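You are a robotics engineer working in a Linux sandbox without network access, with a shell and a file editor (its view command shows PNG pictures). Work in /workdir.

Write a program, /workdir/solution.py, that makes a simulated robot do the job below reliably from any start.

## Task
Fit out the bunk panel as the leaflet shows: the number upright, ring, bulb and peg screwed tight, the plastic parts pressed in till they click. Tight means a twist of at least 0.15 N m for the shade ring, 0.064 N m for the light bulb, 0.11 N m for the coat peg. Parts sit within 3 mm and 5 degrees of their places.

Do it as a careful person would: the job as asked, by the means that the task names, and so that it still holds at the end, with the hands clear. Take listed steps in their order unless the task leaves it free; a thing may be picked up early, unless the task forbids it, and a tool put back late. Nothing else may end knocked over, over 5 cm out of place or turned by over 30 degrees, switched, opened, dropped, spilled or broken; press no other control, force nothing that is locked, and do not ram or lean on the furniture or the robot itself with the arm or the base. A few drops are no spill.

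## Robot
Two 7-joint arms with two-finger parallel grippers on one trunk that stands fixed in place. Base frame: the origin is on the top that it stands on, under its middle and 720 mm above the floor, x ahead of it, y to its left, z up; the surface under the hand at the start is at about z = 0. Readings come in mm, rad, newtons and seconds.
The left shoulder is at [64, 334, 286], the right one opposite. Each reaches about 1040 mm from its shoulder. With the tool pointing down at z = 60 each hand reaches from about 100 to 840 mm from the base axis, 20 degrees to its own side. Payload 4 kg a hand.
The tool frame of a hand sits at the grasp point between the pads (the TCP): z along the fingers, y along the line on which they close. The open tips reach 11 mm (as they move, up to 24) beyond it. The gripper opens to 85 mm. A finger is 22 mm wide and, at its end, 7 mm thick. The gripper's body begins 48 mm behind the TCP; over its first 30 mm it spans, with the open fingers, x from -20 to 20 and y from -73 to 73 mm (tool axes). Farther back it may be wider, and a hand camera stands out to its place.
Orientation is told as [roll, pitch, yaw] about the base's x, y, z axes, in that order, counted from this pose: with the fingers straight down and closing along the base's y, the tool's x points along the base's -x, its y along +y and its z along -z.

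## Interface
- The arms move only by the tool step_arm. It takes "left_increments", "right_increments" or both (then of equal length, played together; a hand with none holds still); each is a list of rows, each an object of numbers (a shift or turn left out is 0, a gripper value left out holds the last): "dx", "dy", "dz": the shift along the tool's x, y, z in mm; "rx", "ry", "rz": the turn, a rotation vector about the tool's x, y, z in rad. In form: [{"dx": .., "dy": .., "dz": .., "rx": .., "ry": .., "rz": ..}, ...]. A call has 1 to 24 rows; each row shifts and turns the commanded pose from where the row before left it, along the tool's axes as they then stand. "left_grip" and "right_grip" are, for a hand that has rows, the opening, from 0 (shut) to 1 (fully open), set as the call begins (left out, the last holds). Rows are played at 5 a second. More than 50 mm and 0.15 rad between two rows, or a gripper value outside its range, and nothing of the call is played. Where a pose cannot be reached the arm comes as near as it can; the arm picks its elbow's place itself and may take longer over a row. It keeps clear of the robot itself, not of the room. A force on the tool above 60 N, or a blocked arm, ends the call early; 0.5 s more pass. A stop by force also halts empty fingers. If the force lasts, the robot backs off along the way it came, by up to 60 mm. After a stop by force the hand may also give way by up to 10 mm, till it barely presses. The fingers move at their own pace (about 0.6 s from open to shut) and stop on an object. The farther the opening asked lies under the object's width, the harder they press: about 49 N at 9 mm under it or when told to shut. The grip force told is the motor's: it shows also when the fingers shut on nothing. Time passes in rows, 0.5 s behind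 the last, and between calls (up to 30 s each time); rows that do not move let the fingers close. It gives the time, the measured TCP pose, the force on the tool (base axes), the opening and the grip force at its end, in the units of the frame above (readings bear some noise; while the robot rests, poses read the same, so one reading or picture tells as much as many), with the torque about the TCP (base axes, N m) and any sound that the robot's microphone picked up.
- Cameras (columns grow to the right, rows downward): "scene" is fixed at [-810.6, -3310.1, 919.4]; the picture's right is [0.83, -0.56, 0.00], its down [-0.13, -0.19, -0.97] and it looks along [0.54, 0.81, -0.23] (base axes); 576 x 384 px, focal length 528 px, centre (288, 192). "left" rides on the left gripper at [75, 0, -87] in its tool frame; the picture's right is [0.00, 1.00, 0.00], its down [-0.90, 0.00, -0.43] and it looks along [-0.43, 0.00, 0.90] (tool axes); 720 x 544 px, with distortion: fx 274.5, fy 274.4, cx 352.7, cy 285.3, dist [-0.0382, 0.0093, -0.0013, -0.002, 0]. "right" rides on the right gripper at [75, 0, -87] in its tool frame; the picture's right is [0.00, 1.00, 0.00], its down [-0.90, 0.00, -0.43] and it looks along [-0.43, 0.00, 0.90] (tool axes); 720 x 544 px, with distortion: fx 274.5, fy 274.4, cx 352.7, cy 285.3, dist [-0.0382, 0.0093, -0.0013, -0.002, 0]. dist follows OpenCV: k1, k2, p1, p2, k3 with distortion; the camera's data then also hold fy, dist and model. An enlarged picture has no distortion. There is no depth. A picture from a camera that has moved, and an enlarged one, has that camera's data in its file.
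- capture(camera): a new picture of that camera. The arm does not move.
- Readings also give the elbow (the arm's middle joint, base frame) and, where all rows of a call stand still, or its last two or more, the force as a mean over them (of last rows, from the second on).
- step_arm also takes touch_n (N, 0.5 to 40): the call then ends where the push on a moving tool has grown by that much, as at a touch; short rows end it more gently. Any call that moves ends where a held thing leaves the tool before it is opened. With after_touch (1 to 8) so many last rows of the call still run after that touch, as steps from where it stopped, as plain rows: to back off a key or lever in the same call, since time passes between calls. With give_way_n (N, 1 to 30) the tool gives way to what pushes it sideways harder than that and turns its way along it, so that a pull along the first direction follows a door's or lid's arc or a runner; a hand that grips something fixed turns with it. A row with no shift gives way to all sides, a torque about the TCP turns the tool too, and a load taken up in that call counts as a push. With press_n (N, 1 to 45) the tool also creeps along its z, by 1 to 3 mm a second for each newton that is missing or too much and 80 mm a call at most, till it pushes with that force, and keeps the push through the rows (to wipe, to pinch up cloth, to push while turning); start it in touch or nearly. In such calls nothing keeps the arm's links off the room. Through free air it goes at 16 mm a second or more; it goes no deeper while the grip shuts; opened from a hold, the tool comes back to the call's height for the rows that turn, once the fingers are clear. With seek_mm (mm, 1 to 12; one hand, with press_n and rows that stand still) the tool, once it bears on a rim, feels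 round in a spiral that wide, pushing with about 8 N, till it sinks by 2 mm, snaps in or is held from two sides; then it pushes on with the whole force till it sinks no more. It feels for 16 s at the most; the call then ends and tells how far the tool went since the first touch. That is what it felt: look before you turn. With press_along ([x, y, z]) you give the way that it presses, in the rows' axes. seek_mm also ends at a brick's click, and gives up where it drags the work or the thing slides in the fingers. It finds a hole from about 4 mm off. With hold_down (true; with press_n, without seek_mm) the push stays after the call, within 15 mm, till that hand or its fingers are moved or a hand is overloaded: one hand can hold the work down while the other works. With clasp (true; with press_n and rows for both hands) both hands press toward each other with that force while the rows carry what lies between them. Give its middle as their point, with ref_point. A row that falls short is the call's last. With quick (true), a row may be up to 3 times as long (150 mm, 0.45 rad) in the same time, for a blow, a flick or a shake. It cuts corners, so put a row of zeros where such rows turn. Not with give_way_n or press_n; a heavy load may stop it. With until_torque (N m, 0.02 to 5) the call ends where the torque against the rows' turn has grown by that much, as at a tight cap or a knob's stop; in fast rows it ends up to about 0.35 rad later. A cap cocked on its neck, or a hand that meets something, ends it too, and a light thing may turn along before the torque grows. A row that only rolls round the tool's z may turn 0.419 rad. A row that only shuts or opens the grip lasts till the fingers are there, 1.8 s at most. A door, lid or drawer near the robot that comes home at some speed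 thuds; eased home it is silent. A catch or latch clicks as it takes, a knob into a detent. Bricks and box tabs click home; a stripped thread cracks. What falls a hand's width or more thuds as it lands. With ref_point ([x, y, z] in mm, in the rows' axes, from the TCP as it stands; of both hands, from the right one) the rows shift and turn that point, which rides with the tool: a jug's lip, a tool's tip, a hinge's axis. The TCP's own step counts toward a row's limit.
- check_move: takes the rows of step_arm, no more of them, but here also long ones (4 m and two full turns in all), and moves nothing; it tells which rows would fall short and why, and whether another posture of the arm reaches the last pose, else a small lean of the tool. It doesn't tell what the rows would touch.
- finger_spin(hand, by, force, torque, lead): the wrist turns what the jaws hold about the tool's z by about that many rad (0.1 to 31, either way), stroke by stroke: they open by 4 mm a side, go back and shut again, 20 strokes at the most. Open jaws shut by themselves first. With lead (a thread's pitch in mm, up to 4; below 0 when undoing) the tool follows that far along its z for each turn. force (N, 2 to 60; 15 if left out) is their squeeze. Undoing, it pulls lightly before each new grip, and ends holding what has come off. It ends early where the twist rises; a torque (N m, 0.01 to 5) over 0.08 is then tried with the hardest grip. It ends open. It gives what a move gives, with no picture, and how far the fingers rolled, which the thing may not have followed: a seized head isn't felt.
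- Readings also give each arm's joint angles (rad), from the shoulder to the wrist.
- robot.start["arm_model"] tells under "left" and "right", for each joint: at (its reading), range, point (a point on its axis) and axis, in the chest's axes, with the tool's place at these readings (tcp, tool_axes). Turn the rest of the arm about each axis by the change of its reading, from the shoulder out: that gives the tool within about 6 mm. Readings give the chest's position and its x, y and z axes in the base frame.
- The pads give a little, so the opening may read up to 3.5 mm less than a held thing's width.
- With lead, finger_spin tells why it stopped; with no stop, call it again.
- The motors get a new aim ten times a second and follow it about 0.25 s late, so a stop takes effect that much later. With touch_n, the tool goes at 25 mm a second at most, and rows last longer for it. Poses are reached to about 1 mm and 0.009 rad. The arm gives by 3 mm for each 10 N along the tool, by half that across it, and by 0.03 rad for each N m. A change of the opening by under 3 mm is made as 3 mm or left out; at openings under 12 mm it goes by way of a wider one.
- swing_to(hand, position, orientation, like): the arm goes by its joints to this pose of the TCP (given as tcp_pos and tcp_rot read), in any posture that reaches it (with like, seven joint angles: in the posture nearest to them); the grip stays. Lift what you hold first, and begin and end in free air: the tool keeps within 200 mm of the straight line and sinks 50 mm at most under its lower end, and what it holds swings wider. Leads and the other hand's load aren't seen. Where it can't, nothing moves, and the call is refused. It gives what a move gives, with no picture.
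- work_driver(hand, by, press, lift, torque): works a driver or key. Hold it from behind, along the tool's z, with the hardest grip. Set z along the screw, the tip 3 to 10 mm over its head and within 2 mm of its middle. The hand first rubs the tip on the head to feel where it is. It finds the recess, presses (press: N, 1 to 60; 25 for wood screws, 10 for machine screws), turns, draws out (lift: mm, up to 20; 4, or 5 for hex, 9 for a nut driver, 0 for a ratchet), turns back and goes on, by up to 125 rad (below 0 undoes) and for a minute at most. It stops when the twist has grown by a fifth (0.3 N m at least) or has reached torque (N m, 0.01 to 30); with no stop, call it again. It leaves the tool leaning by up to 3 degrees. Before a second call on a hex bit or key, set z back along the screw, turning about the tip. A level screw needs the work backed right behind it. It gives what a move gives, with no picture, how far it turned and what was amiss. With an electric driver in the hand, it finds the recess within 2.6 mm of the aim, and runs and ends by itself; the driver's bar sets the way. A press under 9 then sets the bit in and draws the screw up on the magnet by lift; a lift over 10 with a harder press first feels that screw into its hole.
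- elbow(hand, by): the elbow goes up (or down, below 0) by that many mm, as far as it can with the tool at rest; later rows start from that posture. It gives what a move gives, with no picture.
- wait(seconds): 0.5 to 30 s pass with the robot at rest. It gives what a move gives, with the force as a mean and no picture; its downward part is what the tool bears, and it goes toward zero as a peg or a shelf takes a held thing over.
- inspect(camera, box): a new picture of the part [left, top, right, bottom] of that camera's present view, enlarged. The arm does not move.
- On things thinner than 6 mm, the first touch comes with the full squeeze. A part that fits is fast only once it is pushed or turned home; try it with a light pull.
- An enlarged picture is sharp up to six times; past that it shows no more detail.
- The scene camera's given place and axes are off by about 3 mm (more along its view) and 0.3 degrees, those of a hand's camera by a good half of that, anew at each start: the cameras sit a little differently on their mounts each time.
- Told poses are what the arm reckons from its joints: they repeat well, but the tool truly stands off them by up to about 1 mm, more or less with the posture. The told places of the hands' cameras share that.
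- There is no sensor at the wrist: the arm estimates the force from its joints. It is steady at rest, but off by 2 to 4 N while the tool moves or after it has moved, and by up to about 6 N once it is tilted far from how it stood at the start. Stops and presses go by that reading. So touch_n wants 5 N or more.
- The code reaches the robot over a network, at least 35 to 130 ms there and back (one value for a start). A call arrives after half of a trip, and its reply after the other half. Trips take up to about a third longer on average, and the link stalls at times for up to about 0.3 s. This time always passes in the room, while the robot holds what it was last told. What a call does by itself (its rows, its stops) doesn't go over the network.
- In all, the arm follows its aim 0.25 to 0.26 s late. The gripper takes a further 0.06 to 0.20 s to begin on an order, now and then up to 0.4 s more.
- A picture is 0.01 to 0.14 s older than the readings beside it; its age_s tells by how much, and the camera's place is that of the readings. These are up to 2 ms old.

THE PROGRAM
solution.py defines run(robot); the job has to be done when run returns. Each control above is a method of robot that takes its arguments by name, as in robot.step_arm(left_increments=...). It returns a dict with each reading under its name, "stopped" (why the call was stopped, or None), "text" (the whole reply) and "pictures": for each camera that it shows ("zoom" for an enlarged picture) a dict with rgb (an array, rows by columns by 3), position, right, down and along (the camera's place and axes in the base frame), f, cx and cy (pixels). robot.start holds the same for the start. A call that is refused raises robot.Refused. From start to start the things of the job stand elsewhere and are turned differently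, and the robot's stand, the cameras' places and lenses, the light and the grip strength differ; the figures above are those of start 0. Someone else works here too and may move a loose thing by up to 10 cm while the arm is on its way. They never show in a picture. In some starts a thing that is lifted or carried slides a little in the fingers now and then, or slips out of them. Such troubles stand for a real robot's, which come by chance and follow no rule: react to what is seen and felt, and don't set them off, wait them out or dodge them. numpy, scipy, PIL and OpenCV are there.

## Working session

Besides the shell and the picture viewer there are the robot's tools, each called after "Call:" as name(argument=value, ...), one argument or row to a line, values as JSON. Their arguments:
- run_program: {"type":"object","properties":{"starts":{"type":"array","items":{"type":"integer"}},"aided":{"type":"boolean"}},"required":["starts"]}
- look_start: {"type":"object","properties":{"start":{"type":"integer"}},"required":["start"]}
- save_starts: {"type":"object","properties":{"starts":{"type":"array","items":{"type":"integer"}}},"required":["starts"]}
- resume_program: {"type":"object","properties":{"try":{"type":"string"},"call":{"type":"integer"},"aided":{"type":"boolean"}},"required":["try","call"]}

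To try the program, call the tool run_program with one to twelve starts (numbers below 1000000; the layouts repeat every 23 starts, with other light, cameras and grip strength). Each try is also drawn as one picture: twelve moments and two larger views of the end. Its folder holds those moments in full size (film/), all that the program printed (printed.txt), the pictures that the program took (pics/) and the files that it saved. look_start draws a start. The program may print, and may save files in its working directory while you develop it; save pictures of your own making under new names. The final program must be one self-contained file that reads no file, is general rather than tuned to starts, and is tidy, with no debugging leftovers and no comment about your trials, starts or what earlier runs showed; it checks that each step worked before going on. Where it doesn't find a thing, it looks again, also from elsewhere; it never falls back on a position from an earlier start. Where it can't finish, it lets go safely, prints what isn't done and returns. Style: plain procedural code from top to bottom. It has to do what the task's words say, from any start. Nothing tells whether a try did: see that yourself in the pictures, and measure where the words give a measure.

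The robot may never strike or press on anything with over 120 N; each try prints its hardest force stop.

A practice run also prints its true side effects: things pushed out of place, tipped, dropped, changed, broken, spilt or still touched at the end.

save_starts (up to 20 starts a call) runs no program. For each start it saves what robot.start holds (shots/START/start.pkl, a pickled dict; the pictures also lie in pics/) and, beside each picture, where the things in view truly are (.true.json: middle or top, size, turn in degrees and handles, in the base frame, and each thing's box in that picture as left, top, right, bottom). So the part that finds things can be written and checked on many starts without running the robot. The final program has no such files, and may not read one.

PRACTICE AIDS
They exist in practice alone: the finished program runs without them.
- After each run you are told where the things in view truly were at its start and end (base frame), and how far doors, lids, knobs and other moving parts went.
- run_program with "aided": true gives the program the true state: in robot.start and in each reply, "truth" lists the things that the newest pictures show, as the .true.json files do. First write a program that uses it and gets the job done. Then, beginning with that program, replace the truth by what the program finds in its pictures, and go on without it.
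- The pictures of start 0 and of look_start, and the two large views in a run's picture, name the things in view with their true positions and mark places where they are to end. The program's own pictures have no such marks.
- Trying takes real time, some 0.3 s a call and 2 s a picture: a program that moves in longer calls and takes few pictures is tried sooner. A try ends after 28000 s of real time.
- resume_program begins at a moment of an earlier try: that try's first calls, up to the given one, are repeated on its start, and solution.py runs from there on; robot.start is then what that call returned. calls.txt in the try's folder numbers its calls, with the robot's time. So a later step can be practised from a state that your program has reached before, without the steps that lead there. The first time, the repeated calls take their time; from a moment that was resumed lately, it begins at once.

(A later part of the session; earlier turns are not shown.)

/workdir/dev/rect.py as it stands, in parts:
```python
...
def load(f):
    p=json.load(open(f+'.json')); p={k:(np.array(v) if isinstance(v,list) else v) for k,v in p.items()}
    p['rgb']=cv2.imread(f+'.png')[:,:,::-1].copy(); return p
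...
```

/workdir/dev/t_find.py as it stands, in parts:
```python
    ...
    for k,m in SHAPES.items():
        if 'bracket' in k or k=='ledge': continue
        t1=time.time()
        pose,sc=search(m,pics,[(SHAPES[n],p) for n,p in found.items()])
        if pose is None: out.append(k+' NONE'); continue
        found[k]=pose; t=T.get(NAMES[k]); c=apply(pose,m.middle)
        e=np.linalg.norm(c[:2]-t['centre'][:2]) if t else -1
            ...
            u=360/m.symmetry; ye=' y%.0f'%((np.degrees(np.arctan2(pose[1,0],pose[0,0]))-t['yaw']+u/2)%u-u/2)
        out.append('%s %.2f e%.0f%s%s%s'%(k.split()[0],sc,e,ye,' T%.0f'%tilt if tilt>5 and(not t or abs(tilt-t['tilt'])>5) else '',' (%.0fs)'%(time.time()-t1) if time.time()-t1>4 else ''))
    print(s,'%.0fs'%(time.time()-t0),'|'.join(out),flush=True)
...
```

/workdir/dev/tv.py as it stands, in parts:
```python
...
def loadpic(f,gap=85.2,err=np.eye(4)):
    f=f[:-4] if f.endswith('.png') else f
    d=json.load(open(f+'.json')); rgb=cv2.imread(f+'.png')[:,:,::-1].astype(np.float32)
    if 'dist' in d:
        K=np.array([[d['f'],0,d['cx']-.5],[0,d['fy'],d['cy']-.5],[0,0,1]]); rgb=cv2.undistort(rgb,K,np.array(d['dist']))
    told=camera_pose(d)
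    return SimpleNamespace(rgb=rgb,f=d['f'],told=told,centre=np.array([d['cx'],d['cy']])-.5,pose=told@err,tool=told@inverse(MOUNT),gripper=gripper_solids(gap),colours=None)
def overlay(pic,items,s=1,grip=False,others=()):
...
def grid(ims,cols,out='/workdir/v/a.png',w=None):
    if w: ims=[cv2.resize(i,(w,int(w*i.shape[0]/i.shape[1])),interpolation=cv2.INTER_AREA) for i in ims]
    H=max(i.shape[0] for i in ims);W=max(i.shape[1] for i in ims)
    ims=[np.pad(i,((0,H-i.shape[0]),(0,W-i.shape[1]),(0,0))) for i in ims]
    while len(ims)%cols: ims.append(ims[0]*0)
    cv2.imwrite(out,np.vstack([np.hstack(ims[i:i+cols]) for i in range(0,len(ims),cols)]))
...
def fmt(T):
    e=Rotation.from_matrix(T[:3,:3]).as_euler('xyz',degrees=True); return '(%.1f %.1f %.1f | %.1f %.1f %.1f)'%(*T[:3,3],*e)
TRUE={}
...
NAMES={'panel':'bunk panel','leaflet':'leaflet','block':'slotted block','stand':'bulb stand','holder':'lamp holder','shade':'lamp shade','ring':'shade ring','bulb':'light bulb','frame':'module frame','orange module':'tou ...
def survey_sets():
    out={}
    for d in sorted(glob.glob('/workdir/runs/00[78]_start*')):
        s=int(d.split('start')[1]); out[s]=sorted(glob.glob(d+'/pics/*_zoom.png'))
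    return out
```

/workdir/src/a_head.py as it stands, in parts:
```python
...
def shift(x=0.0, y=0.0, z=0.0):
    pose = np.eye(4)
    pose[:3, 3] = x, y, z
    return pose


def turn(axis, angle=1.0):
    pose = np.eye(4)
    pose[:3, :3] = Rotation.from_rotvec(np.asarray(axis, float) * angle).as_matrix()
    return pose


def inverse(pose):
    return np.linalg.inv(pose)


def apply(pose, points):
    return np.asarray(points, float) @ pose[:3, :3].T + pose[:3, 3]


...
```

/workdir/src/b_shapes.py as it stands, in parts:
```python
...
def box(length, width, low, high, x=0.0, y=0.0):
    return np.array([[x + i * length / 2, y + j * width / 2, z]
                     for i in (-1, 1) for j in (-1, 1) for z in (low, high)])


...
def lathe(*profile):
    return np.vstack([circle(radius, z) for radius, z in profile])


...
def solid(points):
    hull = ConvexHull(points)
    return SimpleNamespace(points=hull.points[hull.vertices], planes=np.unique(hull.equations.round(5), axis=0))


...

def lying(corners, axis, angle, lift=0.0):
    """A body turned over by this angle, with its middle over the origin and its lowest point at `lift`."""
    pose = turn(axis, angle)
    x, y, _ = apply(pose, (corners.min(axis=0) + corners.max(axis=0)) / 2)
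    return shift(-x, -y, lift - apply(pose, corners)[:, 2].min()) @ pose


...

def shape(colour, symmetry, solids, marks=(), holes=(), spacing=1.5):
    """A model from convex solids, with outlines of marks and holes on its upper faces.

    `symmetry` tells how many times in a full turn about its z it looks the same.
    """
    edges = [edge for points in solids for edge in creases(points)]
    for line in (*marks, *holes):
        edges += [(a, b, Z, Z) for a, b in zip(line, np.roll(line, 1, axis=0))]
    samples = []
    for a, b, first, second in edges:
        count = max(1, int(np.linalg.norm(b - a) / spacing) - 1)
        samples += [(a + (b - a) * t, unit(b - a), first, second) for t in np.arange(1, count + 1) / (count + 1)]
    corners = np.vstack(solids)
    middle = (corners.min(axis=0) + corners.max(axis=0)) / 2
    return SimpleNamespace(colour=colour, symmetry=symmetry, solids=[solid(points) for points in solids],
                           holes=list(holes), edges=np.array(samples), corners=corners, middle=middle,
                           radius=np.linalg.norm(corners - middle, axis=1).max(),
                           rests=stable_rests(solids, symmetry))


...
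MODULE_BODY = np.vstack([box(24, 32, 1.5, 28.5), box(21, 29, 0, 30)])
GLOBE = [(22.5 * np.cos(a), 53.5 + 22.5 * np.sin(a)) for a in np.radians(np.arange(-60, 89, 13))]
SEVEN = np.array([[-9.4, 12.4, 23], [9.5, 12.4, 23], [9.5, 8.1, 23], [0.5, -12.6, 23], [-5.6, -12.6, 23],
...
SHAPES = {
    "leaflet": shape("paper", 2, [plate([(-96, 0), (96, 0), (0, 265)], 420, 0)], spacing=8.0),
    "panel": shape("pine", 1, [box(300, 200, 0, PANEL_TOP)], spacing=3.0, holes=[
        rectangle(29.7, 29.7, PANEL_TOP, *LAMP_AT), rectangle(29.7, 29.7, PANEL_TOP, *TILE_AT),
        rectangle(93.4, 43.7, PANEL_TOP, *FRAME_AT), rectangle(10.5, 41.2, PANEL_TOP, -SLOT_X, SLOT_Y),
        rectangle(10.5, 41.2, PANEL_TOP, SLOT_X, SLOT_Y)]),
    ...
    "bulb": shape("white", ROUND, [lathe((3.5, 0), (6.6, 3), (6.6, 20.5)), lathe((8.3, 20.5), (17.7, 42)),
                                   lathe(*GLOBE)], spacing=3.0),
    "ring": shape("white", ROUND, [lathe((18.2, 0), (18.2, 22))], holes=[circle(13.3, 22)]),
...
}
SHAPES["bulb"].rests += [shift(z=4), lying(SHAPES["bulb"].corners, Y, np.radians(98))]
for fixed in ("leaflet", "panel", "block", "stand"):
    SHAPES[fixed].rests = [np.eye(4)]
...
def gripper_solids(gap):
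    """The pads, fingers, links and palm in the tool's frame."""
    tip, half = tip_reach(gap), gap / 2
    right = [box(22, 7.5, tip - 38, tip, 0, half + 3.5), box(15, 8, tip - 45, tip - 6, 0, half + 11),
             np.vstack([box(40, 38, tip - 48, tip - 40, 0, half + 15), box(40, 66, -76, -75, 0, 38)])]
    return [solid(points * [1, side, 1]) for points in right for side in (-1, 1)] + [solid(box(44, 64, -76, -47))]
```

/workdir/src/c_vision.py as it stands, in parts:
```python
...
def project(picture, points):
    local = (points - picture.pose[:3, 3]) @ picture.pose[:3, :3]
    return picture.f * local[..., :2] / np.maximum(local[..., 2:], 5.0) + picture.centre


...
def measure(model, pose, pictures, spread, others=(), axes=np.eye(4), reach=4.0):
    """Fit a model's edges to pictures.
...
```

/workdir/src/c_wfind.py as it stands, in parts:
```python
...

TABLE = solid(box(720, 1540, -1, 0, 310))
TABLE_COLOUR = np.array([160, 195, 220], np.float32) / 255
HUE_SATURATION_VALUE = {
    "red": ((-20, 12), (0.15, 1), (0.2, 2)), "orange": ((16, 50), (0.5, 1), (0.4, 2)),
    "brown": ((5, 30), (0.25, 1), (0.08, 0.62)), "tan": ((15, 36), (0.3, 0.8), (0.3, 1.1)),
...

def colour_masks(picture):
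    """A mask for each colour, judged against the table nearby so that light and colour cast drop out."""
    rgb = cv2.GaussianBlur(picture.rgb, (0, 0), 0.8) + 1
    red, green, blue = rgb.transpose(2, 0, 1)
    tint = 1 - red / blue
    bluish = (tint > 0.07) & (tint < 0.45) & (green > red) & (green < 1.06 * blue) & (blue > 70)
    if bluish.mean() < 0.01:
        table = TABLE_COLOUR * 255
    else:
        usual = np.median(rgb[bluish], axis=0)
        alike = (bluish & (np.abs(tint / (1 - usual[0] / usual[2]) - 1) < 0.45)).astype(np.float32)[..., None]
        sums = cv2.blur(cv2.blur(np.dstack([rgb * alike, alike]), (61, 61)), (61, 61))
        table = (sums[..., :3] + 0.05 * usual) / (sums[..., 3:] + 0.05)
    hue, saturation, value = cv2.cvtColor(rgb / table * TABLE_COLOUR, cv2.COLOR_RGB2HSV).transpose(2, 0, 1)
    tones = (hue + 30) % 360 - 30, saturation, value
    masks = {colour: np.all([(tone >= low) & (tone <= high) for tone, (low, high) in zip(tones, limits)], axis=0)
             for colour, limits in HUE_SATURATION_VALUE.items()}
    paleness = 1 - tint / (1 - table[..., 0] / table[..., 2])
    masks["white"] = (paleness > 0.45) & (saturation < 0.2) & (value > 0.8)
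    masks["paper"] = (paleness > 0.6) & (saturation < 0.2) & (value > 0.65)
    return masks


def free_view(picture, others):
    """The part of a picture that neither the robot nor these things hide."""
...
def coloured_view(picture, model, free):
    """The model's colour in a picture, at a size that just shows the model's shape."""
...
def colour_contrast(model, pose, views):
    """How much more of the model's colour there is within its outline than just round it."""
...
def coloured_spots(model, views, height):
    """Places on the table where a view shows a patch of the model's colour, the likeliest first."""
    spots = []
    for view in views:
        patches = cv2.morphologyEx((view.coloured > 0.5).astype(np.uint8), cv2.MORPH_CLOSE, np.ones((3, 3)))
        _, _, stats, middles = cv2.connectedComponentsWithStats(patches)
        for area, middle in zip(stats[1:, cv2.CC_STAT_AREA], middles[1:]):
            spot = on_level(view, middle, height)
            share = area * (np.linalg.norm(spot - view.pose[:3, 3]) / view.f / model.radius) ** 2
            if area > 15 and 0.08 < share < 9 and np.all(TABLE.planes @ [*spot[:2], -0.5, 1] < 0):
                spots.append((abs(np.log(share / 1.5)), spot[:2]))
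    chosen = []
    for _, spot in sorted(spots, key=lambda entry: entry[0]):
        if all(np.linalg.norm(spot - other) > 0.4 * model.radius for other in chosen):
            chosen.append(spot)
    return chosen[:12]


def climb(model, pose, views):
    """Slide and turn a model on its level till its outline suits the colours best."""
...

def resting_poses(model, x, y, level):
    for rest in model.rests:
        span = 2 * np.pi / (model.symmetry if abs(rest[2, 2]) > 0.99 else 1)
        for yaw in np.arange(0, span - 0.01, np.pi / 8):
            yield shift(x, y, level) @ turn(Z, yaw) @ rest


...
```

View /workdir/v/a.png

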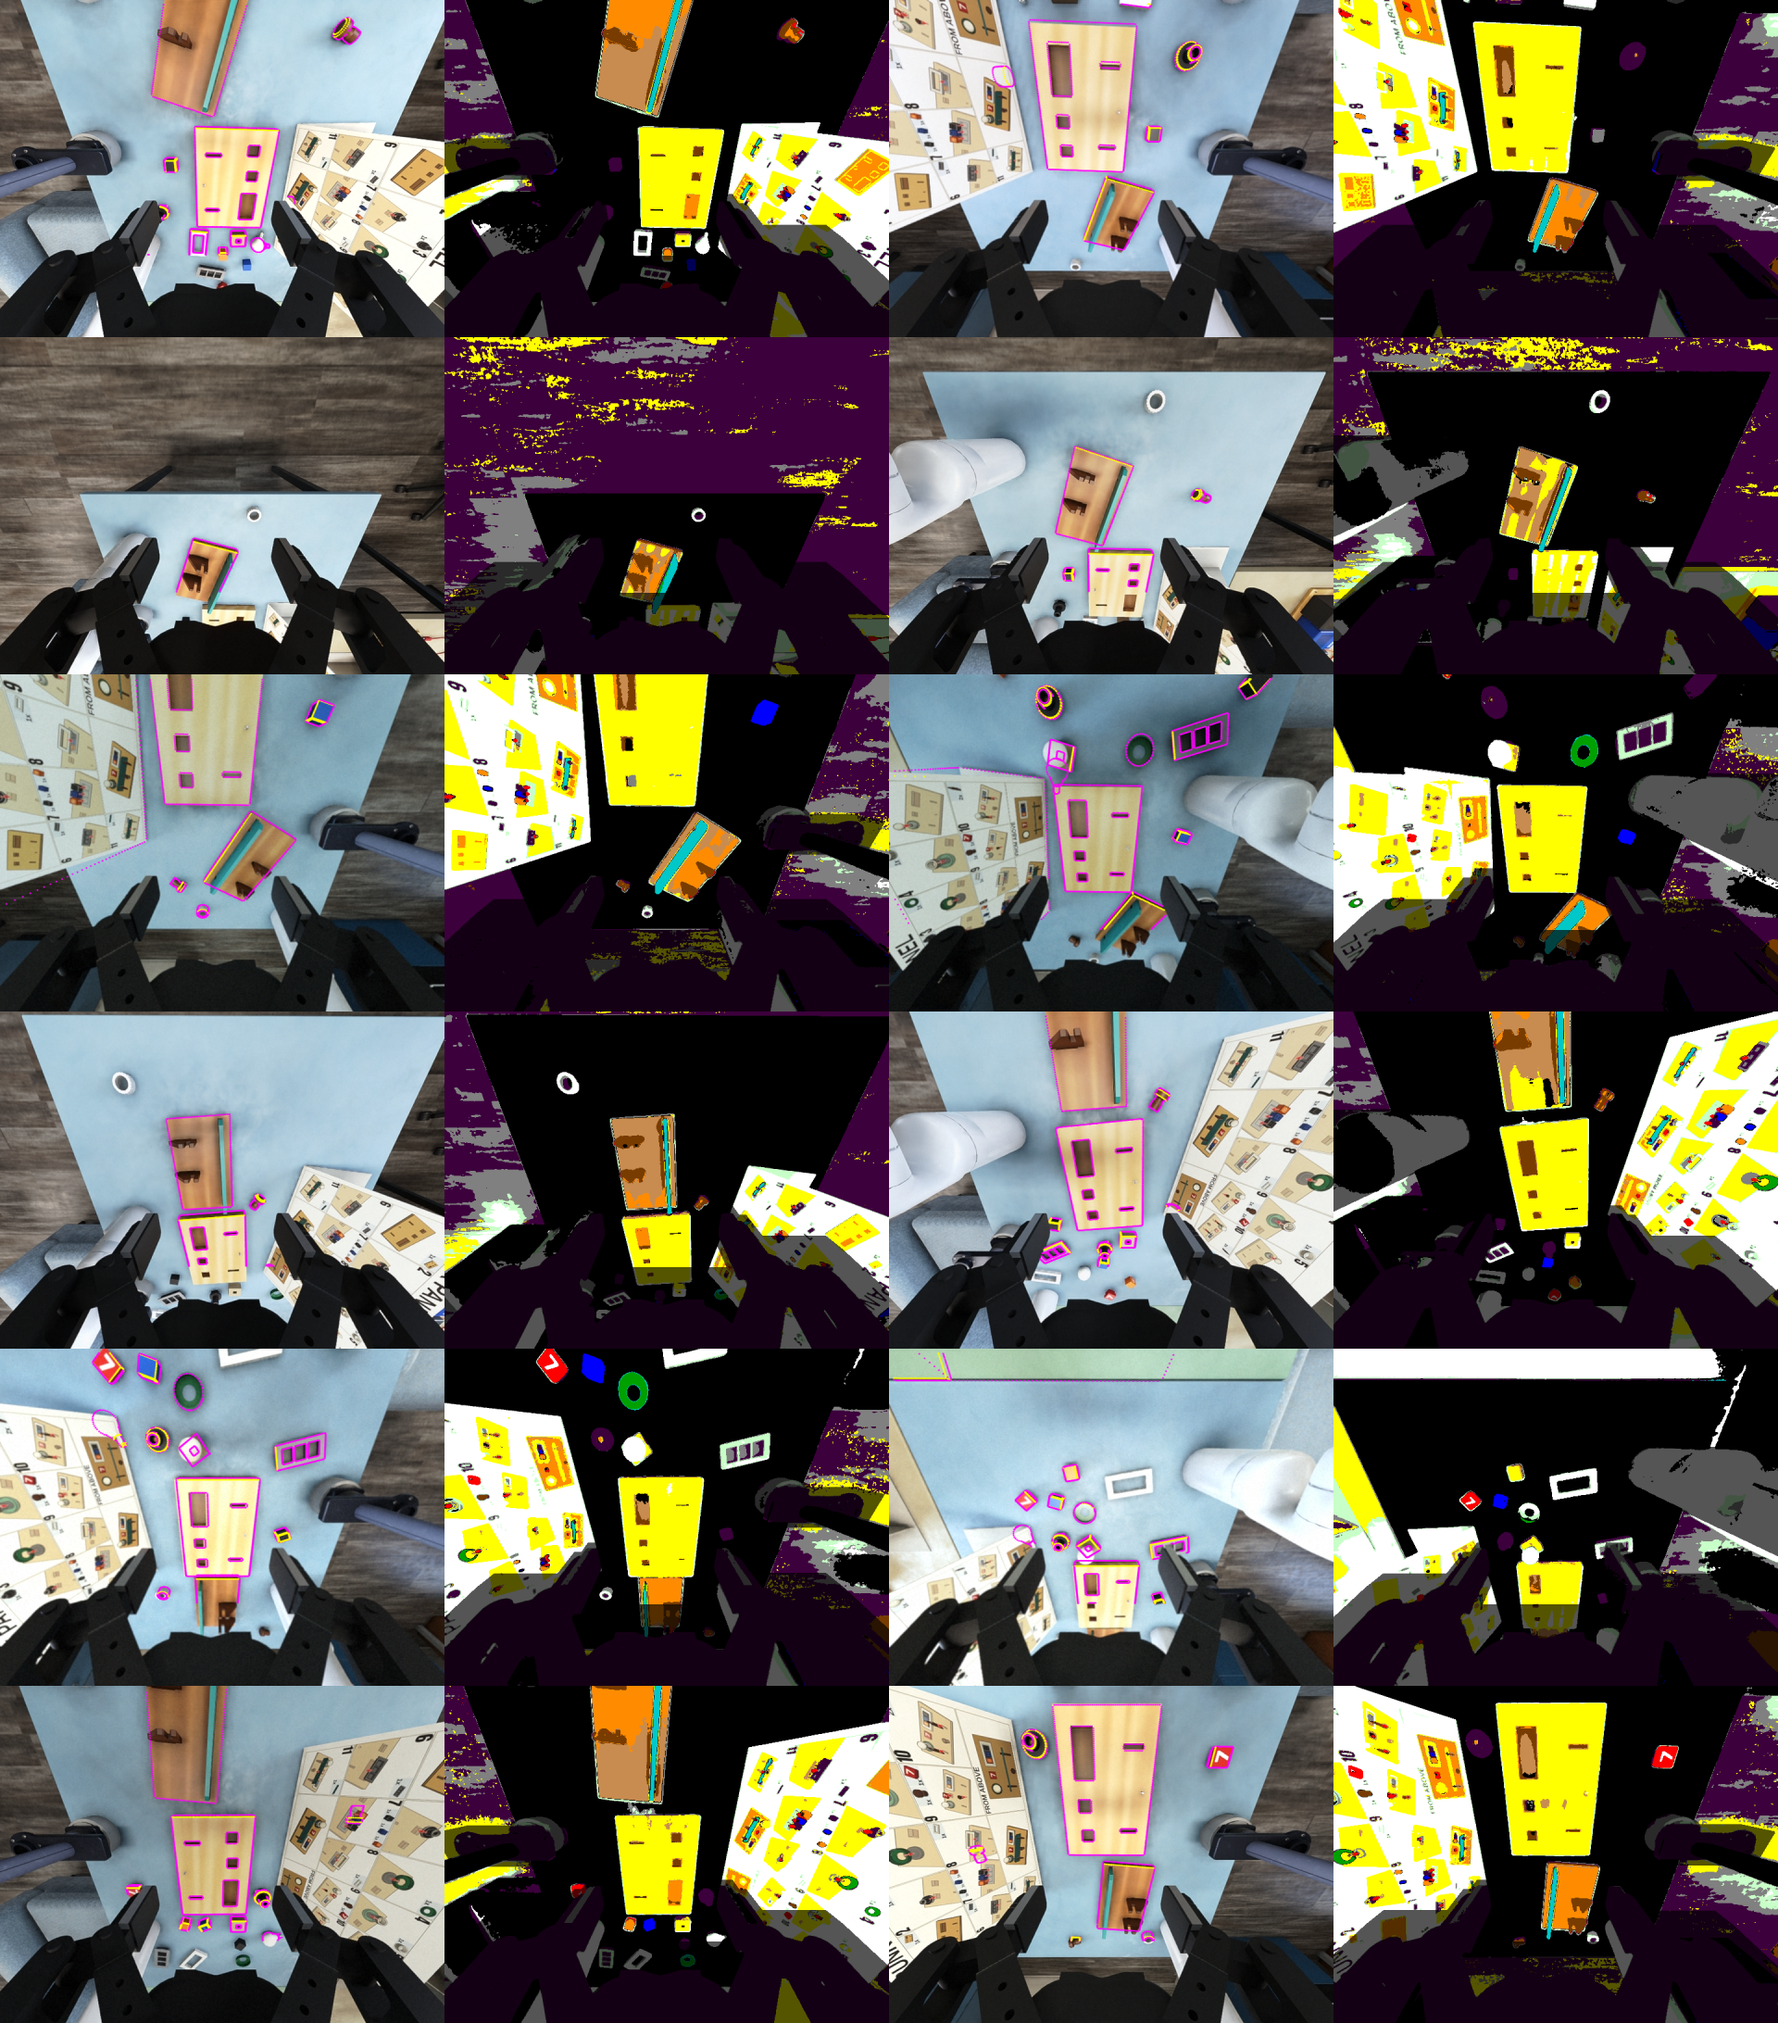

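```bash
cd /workdir; python3 - <<'E'
s=open('src/c_wfind.py').read()
s=s.replace('''    masks["paper"] = (paleness > 0.6) & (saturation < 0.2) & (value > 0.65)
''','''    paper = (paleness > 0.6) & (saturation < 0.2) & (value > 0.65)
    masks["paper"] = paper | (masks["pine"] & (cv2.blur(paper.astype(np.float32), (61, 61)) > 0.2))
''')
i=s.index('def resting_poses')
s=s[:i]+'''def resting_poses(model, rests, spot):
    for rest in rests:
        span = 2 * np.pi / (model.symmetry if abs(rest[2, 2]) > 0.99 else 1)
        for yaw in np.arange(0, span - 0.01, np.pi / 8):
            yield shift(*spot) @ turn(Z, yaw) @ rest


def search(model, pictures, others, spots=None, level=0.0, rests=None):
    """Search pictures for a model that rests at this level. Gives its pose, or None, and a score."""
    masked = [(other, pose) for other, pose in others
              if other.colour == model.colour or (other.radius > 130 and (level == 0 or other.colour == "paper"))]
    views = [coloured_view(picture, model, free_view(picture, masked)) for picture in pictures]
    if spots is None:
        spots = coloured_spots(model, views, level + min(model.middle[2], 35))
    guesses = [pose for spot in spots for pose in resting_poses(model, rests or model.rests, (*spot, level))]
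    guesses = sorted(((colour_contrast(model, pose, views), pose) for pose in guesses), key=lambda g: -g[0])
    best, best_score = None, 0.0
    for first_contrast, guess in guesses[:10]:
        if first_contrast < 0.6 * best_score:
            break
        pose, contrast = climb(model, guess, views)
        slack = 0.04 * model.radius + 2
        spread = np.array([slack, slack, 0.7, 0.003, 0.003, slack / model.radius])
        pose, agreement = measure(model, pose, pictures, spread, others, reach=slack)
        score = contrast * agreement * (1.0 if pose[2, 2] > 0.9 else 0.85) * on_table(apply(pose, model.corners))
        if score > best_score:
            best, best_score = pose, score
    return best, best_score
'''
s=s.replace('np.all(TABLE.planes @ [*spot[:2], -0.5, 1] < 0)','on_table(spot)')
s=s.replace('TABLE = solid(box(720, 1540, -1, 0, 310))\n','TABLE_LOW, TABLE_HIGH = np.array([-70, -800]), np.array([760, 850])\n')
s=s.replace('def colour_masks','''def on_table(points):
    return bool(np.all((points[..., :2] > TABLE_LOW) & (points[..., :2] < TABLE_HIGH)))


def colour_masks''')
open('src/c_wfind.py','w').write(s)
s=open('dev/t_find.py').read()
s=s.replace("        if 'bracket' in k or k=='ledge': continue\n","")
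s=s.replace("pose,sc=search(m,pics,[(SHAPES[n],p) for n,p in found.items()])","""kw={}
        if k=='leaflet': kw=dict(spots=[(x,y) for x in range(150,700,100) for y in range(-500,501,100)])
        if 'bracket' in k or k=='ledge': kw=dict(level=4,rests=[np.eye(4)])
        pose,sc=search(m,pics,[(SHAPES[n],p) for n,p in found.items()],**kw)
        if pose is not None and 'level' in kw:
            L=inverse(found['block'])@pose; found[k]=pose; out.append('%s %.2f (%.0f,%.0f,%.0f)'%(k[:5],sc,L[0,3],L[1,3],np.degrees(np.arctan2(L[1,0],L[0,0])))); continue""")
open('dev/t_find.py','w').write(s)
E
export OMP_NUM_THREADS=1 OPENBLAS_NUM_THREADS=1; (python3 dev/t_find.py 23 24 27 29 30 33 25 & python3 dev/t_find.py 35 36 38 42 44 45 41; wait)
```

```text
35 19s leaflet 0.48 e3 y-0|panel 0.59 e3 y0|block 0.46 e-1|ledge 0.35 (-0,-50,-0)|left  0.47 (70,42,-180)|right 0.47 (-10,42,-180)|cover 0.58 e4 y-0|frame 0.70 e2 y-0|shade 0.45 e2|tile 0.46 e2 y0|holder 0.51 e1 y19|orange 0.30 e1|blue 0.56 e2|black 0.32 e4|stand 0.52 e-1|bulb 0.37 e3|ring 0.09 e1158 T90|peg 0.38 e3
23 19s leaflet 0.46 e-1|panel 0.55 e2 y0|block 0.51 e-1|ledge 0.27 (17,-51,0)|left  0.47 (-10,43,-180)|right 0.38 (70,42,-179)|cover 0.59 e2 y0|frame 0.64 e1 y0|shade 0.45 e2|tile 0.54 e1 y-0|holder 0.53 e1 y39|orange 0.48 e1|blue 0.58 e2|black 0.49 e2|stand 0.50 e1 y-0|bulb 0.40 e4 T98|ring 0.28 e1|peg 0.29 e2
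36 16s leaflet 0.45 e2 y0|panel 0.63 e0 y0|block 0.48 e-1|ledge 0.30 (-14,-49,-0)|left  0.50 (70,42,-180)|right 0.48 (-10,42,179)|cover 0.78 e2 y-0|frame 0.65 e2 y-0|shade 0.38 e0|tile 0.56 e2 y1|holder 0.23 e375 y-8|orange 0.23 e3|blue 0.57 e-1 T90|black 0.18 e384|stand 0.20 e1 y-1|bulb 0.16 e7 T72|ring 0.29 e1|peg 0.34 e2
24 19s leaflet 0.46 e-1|panel 0.63 e3 y-0|block 0.47 e1 y-0|ledge 0.29 (-32,-50,-0)|left  0.50 (-10,42,-180)|right 0.38 (40,-42,-89)|cover 0.59 e1 y0|frame 0.65 e2 y-1|shade 0.39 e3|tile 0.52 e3 y1|holder 0.42 e2 y-2|orange 0.33 e2|blue 0.55 e2|black 0.49 e1|stand 0.31 e-1|bulb 0.49 e2|ring 0.15 e751 T90|peg 0.39 e2
38 17s leaflet 0.49 e2 y0|panel 0.61 e0 y1|block 0.54 e2 y0|ledge 0.37 (0,-51,-0)|left  0.45 (-10,42,179)|right 0.42 (70,41,-179)|cover 0.70 e2 y-0|frame 0.64 e0 y0|shade 0.45 e1 T180|tile 0.47 e1 y-1|holder 0.53 e1 y37|orange 0.40 e-1 T90|blue 0.49 e-1|black 0.50 e-1 T90|stand 0.58 e1 y0|bulb 0.24 e13 T98|ring 0.27 e-1|peg 0.36 e2
27 18s leaflet 0.48 e3 y0|panel 0.52 e1 y-1|block 0.50 e-1|ledge 0.33 (0,-50,0)|left  0.60 (70,42,-180)|right 0.50 (-10,41,180)|cover 0.61 e1 y0|frame 0.57 e1 y0|shade 0.49 e2|tile 0.53 e0 y-0|holder 0.53 e2 y-8|orange 0.28 e2|blue 0.54 e1|black 0.48 e2|stand 0.60 e-1|bulb 0.44 e1|ring 0.42 e3|peg 0.33 e3
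42 18s leaflet 0.49 e3 y-0|panel 0.62 e1 y-0|block 0.52 e-1|ledge 0.29 (0,-51,-0)|left  0.48 (70,42,179)|right 0.47 (-10,42,179)|cover 0.57 e2 y0|frame 0.61 e2 y-0|shade 0.39 e2|tile 0.52 e2 y0|holder 0.48 e3 y-3|orange 0.42 e3|blue 0.56 e1|black 0.50 e2|stand 0.63 e2 y-0|bulb 0.38 e4 T98|ring 0.25 e2|peg 0.32 e-1 T82
29 18s leaflet 0.44 e3 y1|panel 0.60 e1 y0|block 0.56 e-1|ledge 0.42 (0,-50,0)|left  0.49 (-10,42,-180)|right 0.47 (70,42,179)|cover 0.66 e2 y0|frame 0.73 e2 y0|shade 0.34 e2|tile 0.52 e2 y1|holder 0.52 e2 y1|orange 0.21 e1|blue 0.47 e1 y-1|black 0.41 e2|stand 0.45 e1 y-0|bulb 0.35 e13 T180|ring 0.45 e-1|peg 0.36 e1
44 17s leaflet 0.43 e2 y-0|panel 0.62 e2 y0|block 0.60 e-1|ledge 0.42 (4,-51,0)|left  0.50 (70,42,179)|right 0.46 (-10,42,180)|cover 0.62 e1 y0|frame 0.61 e2 y0|shade 0.39 e0|tile 0.49 e0 y0|holder 0.53 e1 y28|orange 0.44 e2|blue 0.57 e2|black 0.52 e2|stand 0.53 e1 y1|bulb 0.45 e1|ring 0.57 e-1|peg 0.48 e1
30 18s leaflet 0.43 e-1|panel 0.54 e1 y0|block 0.54 e2 y0|ledge 0.35 (1,-52,0)|left  0.45 (-9,42,180)|right 0.38 (-26,-42,-89)|cover 0.52 e3 y0|frame 0.54 e5 y0|shade 0.43 e5|tile 0.41 e2 y-0|holder 0.52 e3 y28|orange 0.31 e3|blue 0.55 e-1 T90|black 0.44 e3|stand 0.51 e2 y-0|bulb 0.32 e0 T98|ring 0.36 e3|peg 0.34 e1
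45 19s leaflet 0.48 e2 y0|panel 0.45 e4 y0|block 0.45 e3 y-0|ledge 0.28 (-1,-50,-0)|left  0.57 (69,42,179)|right 0.51 (-10,41,180)|cover 0.16 e20 y0 T90|frame 0.45 e-1|shade 0.28 e2|tile 0.49 e2 y2|holder 0.43 e2 y20|orange 0.12 e2|blue 0.44 e2|black 0.39 e1|stand 0.23 e3 y0|bulb 0.49 e1|ring 0.22 e4|peg 0.35 e-1 T82
33 18s leaflet 0.44 e5 y-0|panel 0.60 e5 y0|block 0.49 e-1|ledge 0.38 (-0,-52,0)|left  0.44 (70,42,180)|right 0.42 (-10,42,180)|cover 0.59 e4 y0|frame 0.66 e4 y-0|shade 0.39 e4 T180|tile 0.46 e4 y-1|holder 0.49 e4 y-0|orange 0.32 e5|blue 0.39 e4|black 0.41 e4|stand 0.03 e-1|bulb 0.30 e4 T98|ring 0.14 e4 T90|peg 0.31 e4
41 17s leaflet 0.38 e-1|panel 0.61 e3 y0|block 0.52 e-1|ledge 0.25 (1,-47,1)|left  0.53 (-10,42,180)|right 0.39 (71,42,179)|cover 0.62 e3 y0|frame 0.59 e3 y0|shade 0.39 e4 T180|tile 0.51 e3 y1|holder 0.53 e3 y-0|orange 0.49 e3|blue 0.52 e3|black 0.41 e4|stand 0.59 e3 y-0|bulb 0.48 e3|ring 0.50 e4|peg 0.42 e4
25 19s leaflet 0.42 e4 y-0|panel 0.55 e2 y1|block 0.59 e3 y0|ledge 0.45 (0,-50,-0)|left  0.47 (-10,42,180)|right 0.42 (70,42,180)|cover 0.63 e1 y-1|frame 0.54 e1 y0|shade 0.34 e3|tile 0.46 e-1|holder 0.53 e1 y39|orange 0.29 e1|blue 0.40 e1|black 0.59 e2|stand 0.47 e1 y0|bulb 0.46 e1|ring 0.50 e3|peg 0.39 e-1 T82
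```

```bash
cd /workdir; cat > dev/t_dbg.py <<'E'
exec(open('/workdir/dev/tv.py').read())
sets=survey_sets(); ims=[]
for a in sys.argv[1:]:
    s,k=a.split(':'); s=int(s); pics=[loadpic(f) for f in sets[s]]; found=pickle.load(open(f'/tmp/found{s}.pkl','rb'))
    others=[]
    for n,p in found.items():
        if n==k: break
        others.append((SHAPES[n],p))
    m=SHAPES[k]; masked=[(o,p) for o,p in others if o.colour==m.colour or o.radius>130]
    views=[coloured_view(p,m,free_view(p,masked)) for p in pics]
    t=TRUE[s%23].get(NAMES[k]); sp=coloured_spots(m,views,min(m.middle[2],35))
    print(a,t and t['centre'],[x.round().astype(int).tolist() for x in sp])
    if t:
        pose,sc=search(m,pics,others,spots=[t['centre'][:2]]); print('  at truth',sc,pose is not None and fmt(pose))
        if pose is not None:
          print('  ',[round(colour_contrast(m,pose,[v]),2) for v in views],[round(measure(m,pose,[p],np.array([2,2,.5,.003,.003,.05]),others,reach=2.5)[1],2) for p in pics])
          for p in pics:
            c=project(p,np.array(t['centre'],float)).astype(int); im=overlay(p,[(m,pose)],3); im=np.pad(im,((150,150),(150,150),(0,0)))
            c=np.clip(c*3,0,[im.shape[1]-300,im.shape[0]-300]); ims.append(im[c[1]:c[1]+300,c[0]:c[0]+300])
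grid(ims,6)
E
python3 dev/t_dbg.py 36:holder 35:ring 24:ring 45:cover 36:bulb 29:bulb
```

```text
36:holder [406.0, -501.0, 24.0] [[403, -504], [134, -437], [107, -445], [80, -452], [29, -535], [-64, -133], [-67, 204], [-62, -202], [404, 207], [401, 191], [337, -789], [387, -370]]
  at truth 0.49916335262119466 (405.9 -498.9 0.2 | 0.0 0.0 45.2)
   [np.float64(0.0), np.float64(0.0), np.float64(0.0), 0.0, np.float64(0.79), np.float64(0.51)] [0.0, 0.0, 0.0, 0.0, 0.62, 0.73]
35:ring [405.0, 445.0, 11.0] [[409, 437], [384, -341], [281, -708], [333, -704], [328, -564], [276, -460], [282, -507], [379, -298], [602, -779], [299, -741], [392, -295], [744, -547]]
  at truth 0.43952729719247424 (405.7 441.4 0.1 | -0.0 0.0 18.6)
   [0.0, np.float64(0.66), np.float64(0.42), np.float64(0.0), np.float64(0.0), np.float64(0.0)] [0.0, 0.75, 0.77, 0.0, 0.0, 0.0]
24:ring [105.0, 687.0, 11.0] [[85, -634], [61, -737], [-70, -353], [121, -744], [77, -727], [157, -47], [95, -70], [321, -293], [386, -9], [-14, -330], [621, -517], [27, -731]]
  at truth 0.5735900412589697 (105.5 687.5 0.2 | 0.0 -0.0 -8.5)
   [0.0, 0.0, np.float64(0.71), np.float64(0.0), np.float64(0.0), 0.0] [0.0, 0.0, 0.77, 0.0, 0.0, 0.0]
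45:cover [236.0, -294.0, 6.0] [[242, -273], [270, -448], [358, -113], [353, -144], [311, -325], [-31, -762], [357, -79], [754, -308], [91, -86], [170, -370], [477, -211], [30, -743]]
  at truth 0.45909081572474053 (235.9 -292.1 -3.4 | 0.1 0.1 10.0)
   [np.float64(0.55), np.float64(0.0), np.float64(0.0), np.float64(0.56), np.float64(0.81), np.float64(0.5)] [0.83, 0.0, 0.0, 0.6, 0.79, 0.5]
36:bulb [394.0, -412.0, 42.0] [[400, -398], [719, -617], [730, -405], [187, -790], [142, -434], [340, 303], [340, 284], [213, -677], [718, -678], [718, -705]]
  at truth 0.7597525359835939 (393.8 -410.7 4.8 | 0.0 -0.0 31.5)
   [np.float64(0.0), np.float64(0.0), np.float64(0.0), 0.0, np.float64(0.83), np.float64(0.68)] [0.0, 0.0, 0.0, 0.0, 0.94, 0.91]
29:bulb [499.0, -368.0, 18.0] [[375, -311], [-53, -500], [646, -788], [485, -347], [484, -369], [105, -525], [689, -369], [117, -488], [155, 375], [-54, -674], [727, -648], [-5, -341]]
  at truth 0.47935297409747846 (536.5 -372.1 6.2 | 0.0 72.0 176.0)
   [np.float64(0.58), np.float64(0.0), np.float64(0.0), 0.0, np.float64(0.76), np.float64(0.08)] [0.81, 0.0, 0.0, 0.0, 0.78, 0.82]
```

View /workdir/v/a.png

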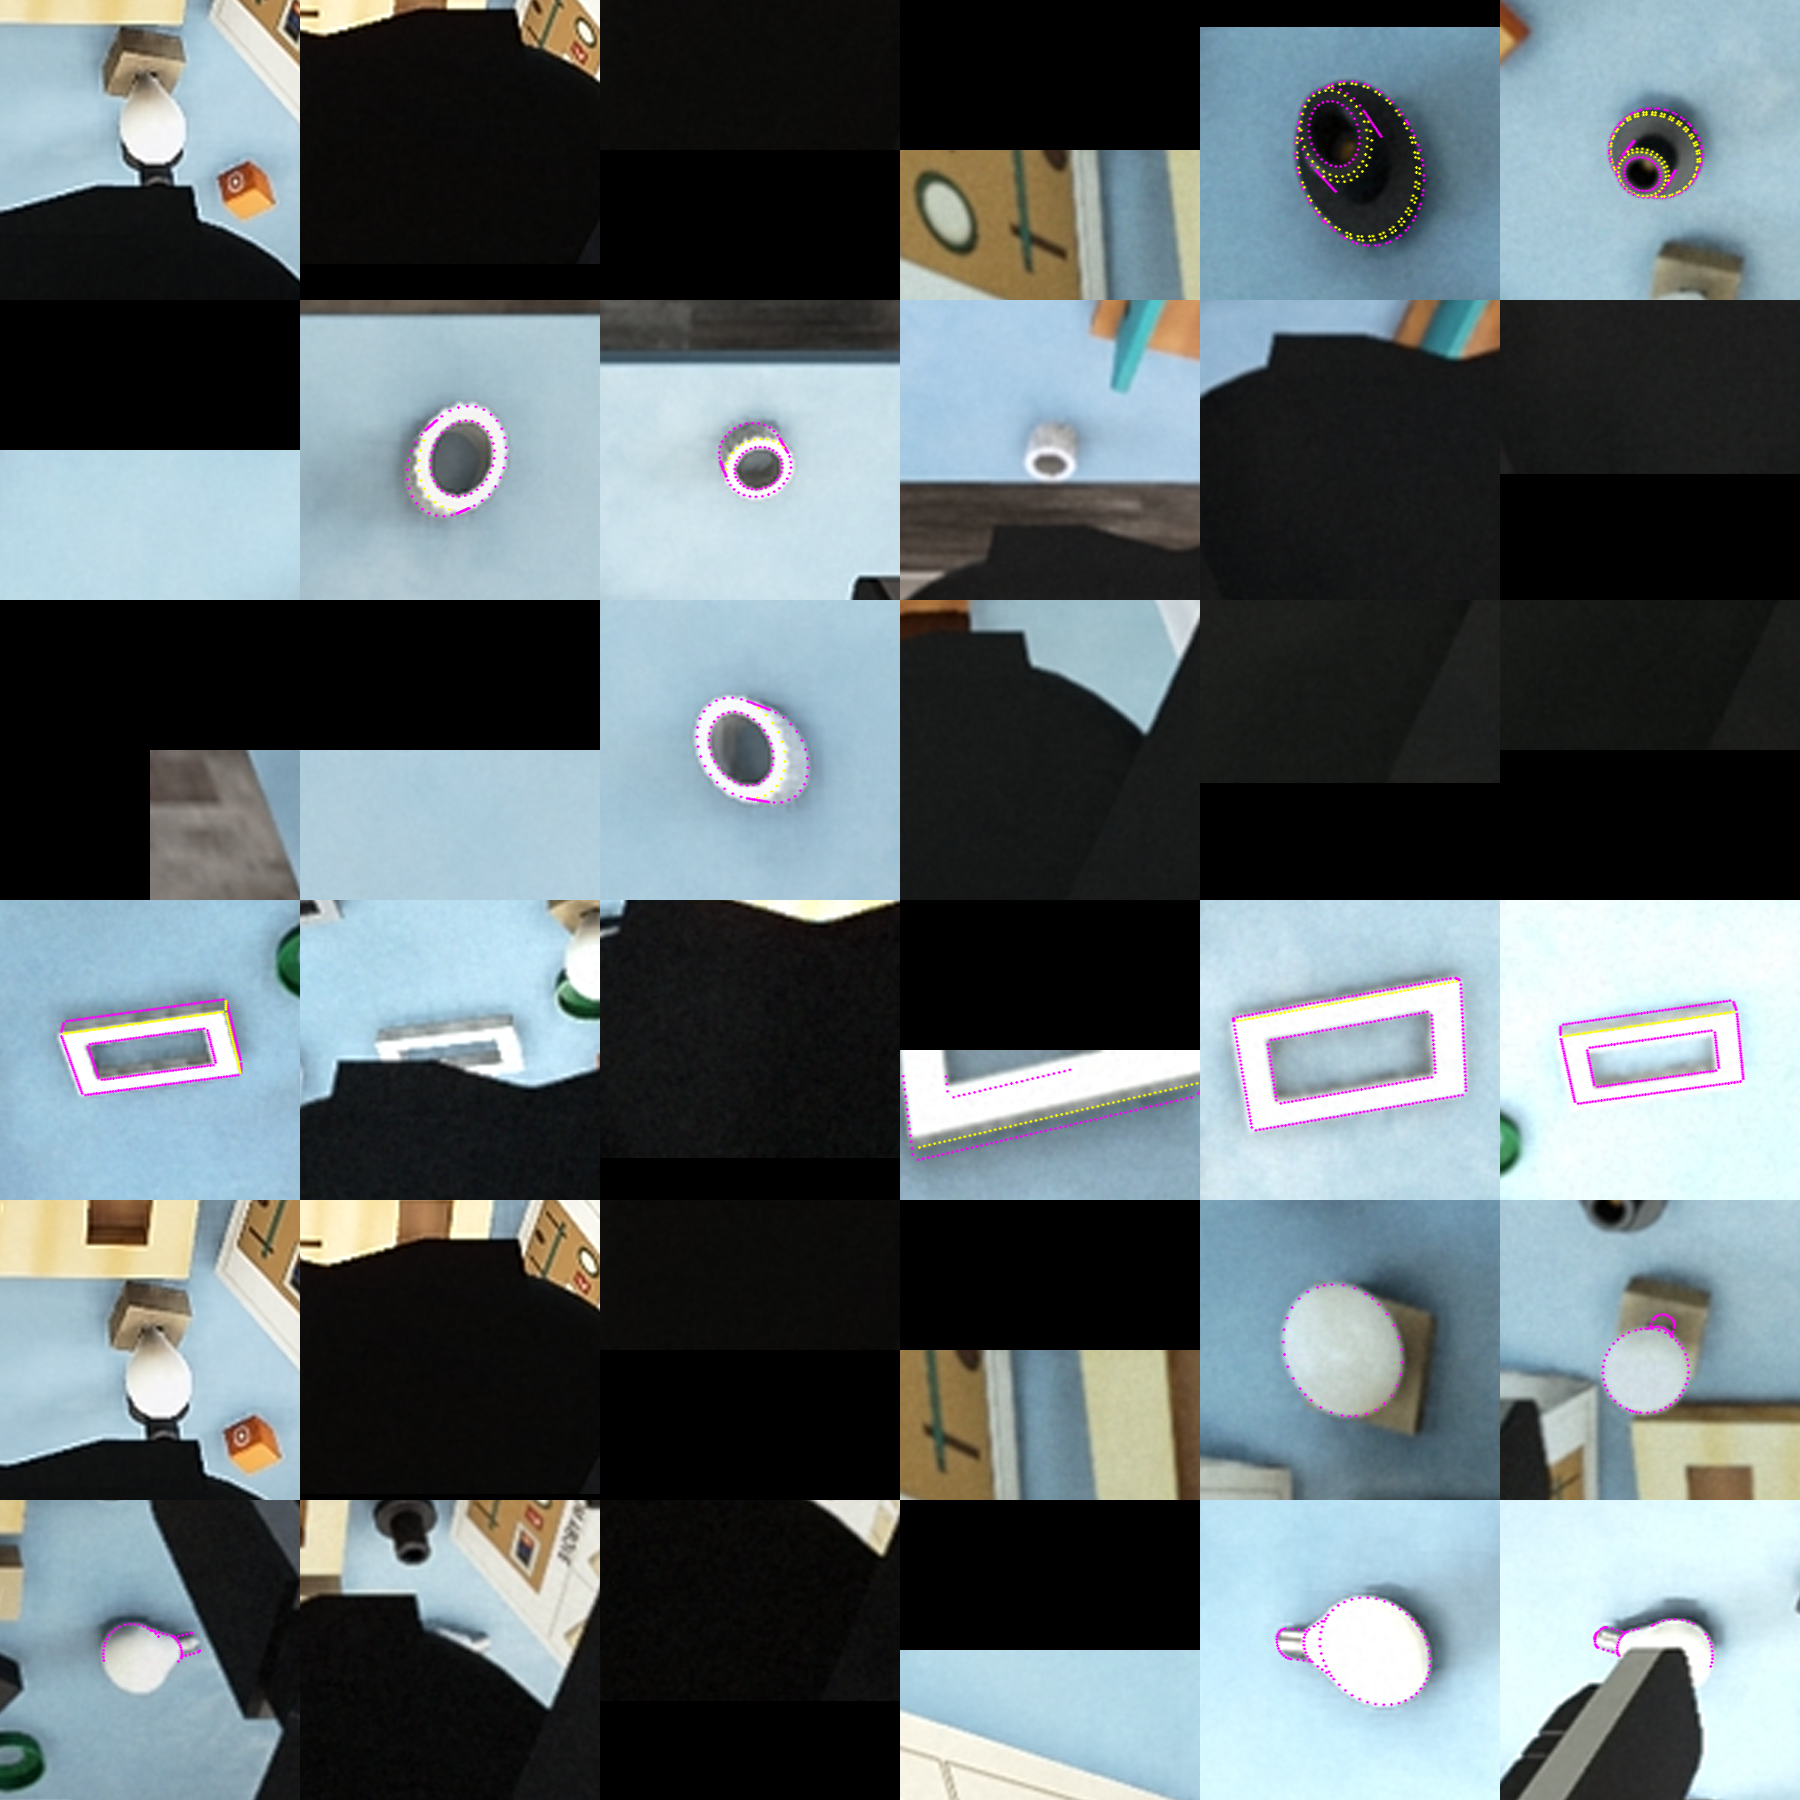

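```bash
cd /workdir; python3 - <<'E'
s=open('src/c_wfind.py').read()
i=s.index('def resting_poses')
s=s[:i]+'''def best_turned(model, rest, spot, views):
    """The model in this rest at this spot, turned the way that suits the colours best."""
    span = 2 * np.pi / (model.symmetry if abs(rest[2, 2]) > 0.99 else 1)
    poses = [shift(*spot) @ turn(Z, yaw) @ rest for yaw in np.arange(0, span - 0.01, np.pi / 8)]
    return max(((pose, colour_contrast(model, pose, views)) for pose in poses), key=lambda entry: entry[1])


def colour_views(model, pictures, others, level=0.0):
    masked = [(other, pose) for other, pose in others
              if other.colour == model.colour or (other.radius > 130 and (level == 0 or other.colour == "paper"))]
    return [coloured_view(picture, model, free_view(picture, masked)) for picture in pictures]


def search(model, pictures, others, spots=None, level=0.0):
    """Search pictures for a model that rests at this level. Gives its pose, or None, and a score."""
    def leading(entries, count):
        return sorted(entries, key=lambda entry: -entry[1])[:count]

    views = colour_views(model, pictures, others, level)
    if spots is None:
        spots = coloured_spots(model, views, level + min(model.middle[2], 25))
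    guesses = [leading([best_turned(model, rest, (*spot, level), views) for rest in model.rests], 1)[0]
               for spot in spots]
    best, best_score = None, 0.0
    for lead, lead_contrast in leading([climb(model, pose, views) for pose, _ in leading(guesses, 8)], 4):
        if lead_contrast < 1.2 * best_score:
            break
        spot = (*apply(lead, model.middle)[:2], level)
        for rest in model.rests:
            pose, contrast = climb(model, best_turned(model, rest, spot, views)[0], views)
            if contrast < 0.6 * lead_contrast:
                continue
            slack = 0.04 * model.radius + 2
            spread = np.array([slack, slack, 0.7, 0.003, 0.003, 2 * slack / model.radius])
            middle = shift(*apply(pose, model.middle))
            for yaw in np.arange(4) * np.pi / 2:
                guess = middle @ turn(Z, yaw) @ inverse(middle) @ pose
                if colour_contrast(model, guess, views) < 0.75 * contrast:
                    continue
                found, agreement = measure(model, guess, pictures, spread, others, reach=slack)
                score = colour_contrast(model, found, views) * agreement * (1.0 if found[2, 2] > 0.9 else 0.85)
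                if score > best_score and on_table(apply(found, model.corners)):
                    best, best_score = found, score
                if model.symmetry >= 4 and abs(rest[2, 2]) > 0.99:
                    break
    return best, best_score
'''
s=s.replace("return chosen[:12]","return chosen[:30]")
open('src/c_wfind.py','w').write(s)
s=open('src/b_shapes.py').read()
s=s.replace("[solid(box(44, 64, -76, -47))]","[solid(box(32, 64, -76, -49))]")
open('src/b_shapes.py','w').write(s)
s=open('dev/t_find.py').read()
s=s.replace("if 'bracket' in k or k=='ledge': kw=dict(level=4,rests=[np.eye(4)])","if 'bracket' in k or k=='ledge': continue")
s=s.replace("out.append('%s %.2f e%.0f%s%s%s'","""bad=e>6 or sc<0.25 or (t and abs(tilt-t['tilt'])>5) or (not t and tilt>5 and k in('ring','shade','cover','tile','frame','holder'))
        if bad: out.append('%s %.2f e%.0f%s%s%s'""")
open('dev/t_find.py','w').write(s)
E
export OMP_NUM_THREADS=1 OPENBLAS_NUM_THREADS=1; (python3 dev/t_find.py 23 24 27 29 30 33 25 & python3 dev/t_find.py 35 36 38 42 44 45 41; wait)
```

```text
23 14s bulb 0.22 e16 T180
35 22s bulb 0.23 e14 T180
24 23s bulb 0.29 e27
36 15s orange 0.23 e2
27 22s bulb 0.22 e14 T180
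38 23s bulb 0.24 e15 T180|ring 0.25 e-1
29 22s orange 0.21 e1|bulb 0.27 e13 T180
42 21s bulb 0.27 e13 T180|ring 0.24 e1
30 21s 
44 21s 
33 20s shade 0.39 e4 T180|bulb 0.25 e12 T180
45 26s shade 0.23 e2|orange 0.11 e2|black 0.40 e2|stand 0.22 e3 y0|ring 0.17 e4
25 20s bulb 0.26 e14 T180
41 23s 
```

```bash
cd /workdir; python3 - <<'E'
s=open('src/b_shapes.py').read()
i=s.index('def lying('); j=s.index('def shape(')
s=s[:i]+'''def lying(corners, middle, axis, angle):
    """A body turned over by this angle, resting on the level with its middle over the origin."""
    pose = turn(axis, angle)
    x, y, _ = apply(pose, middle)
    return shift(-x, -y, -apply(pose, corners)[:, 2].min()) @ pose


def stable_rests(corners, middle, symmetry):
    """The ways in which a body can lie on a level top."""
    angles, rests = np.radians(np.arange(360)), []
    for axis in (Y,) if symmetry >= 4 else (Y, X):
        ups = Rotation.from_rotvec(-angles[:, None] * axis).apply(Z)
        height = ((middle - corners) @ ups.T).max(axis=0)
        lowest = np.all([height <= np.roll(height, i) for i in range(-10, 11)], axis=0)
        for i in np.flatnonzero(lowest):
            if (symmetry == 1 or i <= 180) and (axis is Y or i % 180):
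                rests.append(lying(corners, middle, axis, angles[i]))
    return rests


'''+s[j:]
s=s.replace("    middle = (corners.min(axis=0) + corners.max(axis=0)) / 2\n","""    middle = np.average([points.mean(axis=0) for points in solids], axis=0,
                        weights=[ConvexHull(points).volume for points in solids])
""").replace("stable_rests(solids, symmetry))","stable_rests(corners, middle, symmetry))")
s=s.replace('''SHAPES["bulb"].rests += [shift(z=4), lying(SHAPES["bulb"].corners, Y, np.radians(98))]
''','''SHAPES["bulb"].rests = [shift(z=4)] + [lying(SHAPES["bulb"].corners, SHAPES["bulb"].middle, Y, np.radians(angle))
                                       for angle in (71, 98)]
''')
s=s.replace("np.radians(np.arange(-60, 89, 13))","np.radians(np.arange(-78, 79, 13))").replace("lathe(*GLOBE)]","lathe(*GLOBE, (0.5, 76))]")
open('src/b_shapes.py','w').write(s)
s=open('src/c_wfind.py').read()
s=s.replace('"orange": ((16, 50), (0.5, 1), (0.4, 2))','"orange": ((16, 62), (0.4, 1), (0.4, 2))')
open('src/c_wfind.py','w').write(s)
s=open('dev/t_find.py').read()
s=s.replace("c=apply(pose,m.middle)","c=apply(pose,(m.corners.min(0)+m.corners.max(0))/2)")
open('dev/t_find.py','w').write(s)
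E
export OMP_NUM_THREADS=1 OPENBLAS_NUM_THREADS=1; (python3 dev/t_find.py 23 24 27 29 30 33 25 & python3 dev/t_find.py 35 36 38 42 44 45 41; wait)
```

```text
23 14s 
35 24s 
24 26s 
36 18s 
27 21s 
38 21s ring 0.25 e-1
29 18s 
42 21s ring 0.24 e1
30 19s 
44 20s 
33 18s shade 0.39 e4 T180
45 24s shade 0.23 e2|orange 0.13 e2|black 0.40 e2|stand 0.22 e3 y0|ring 0.17 e4
25 18s 
41 20s 
```

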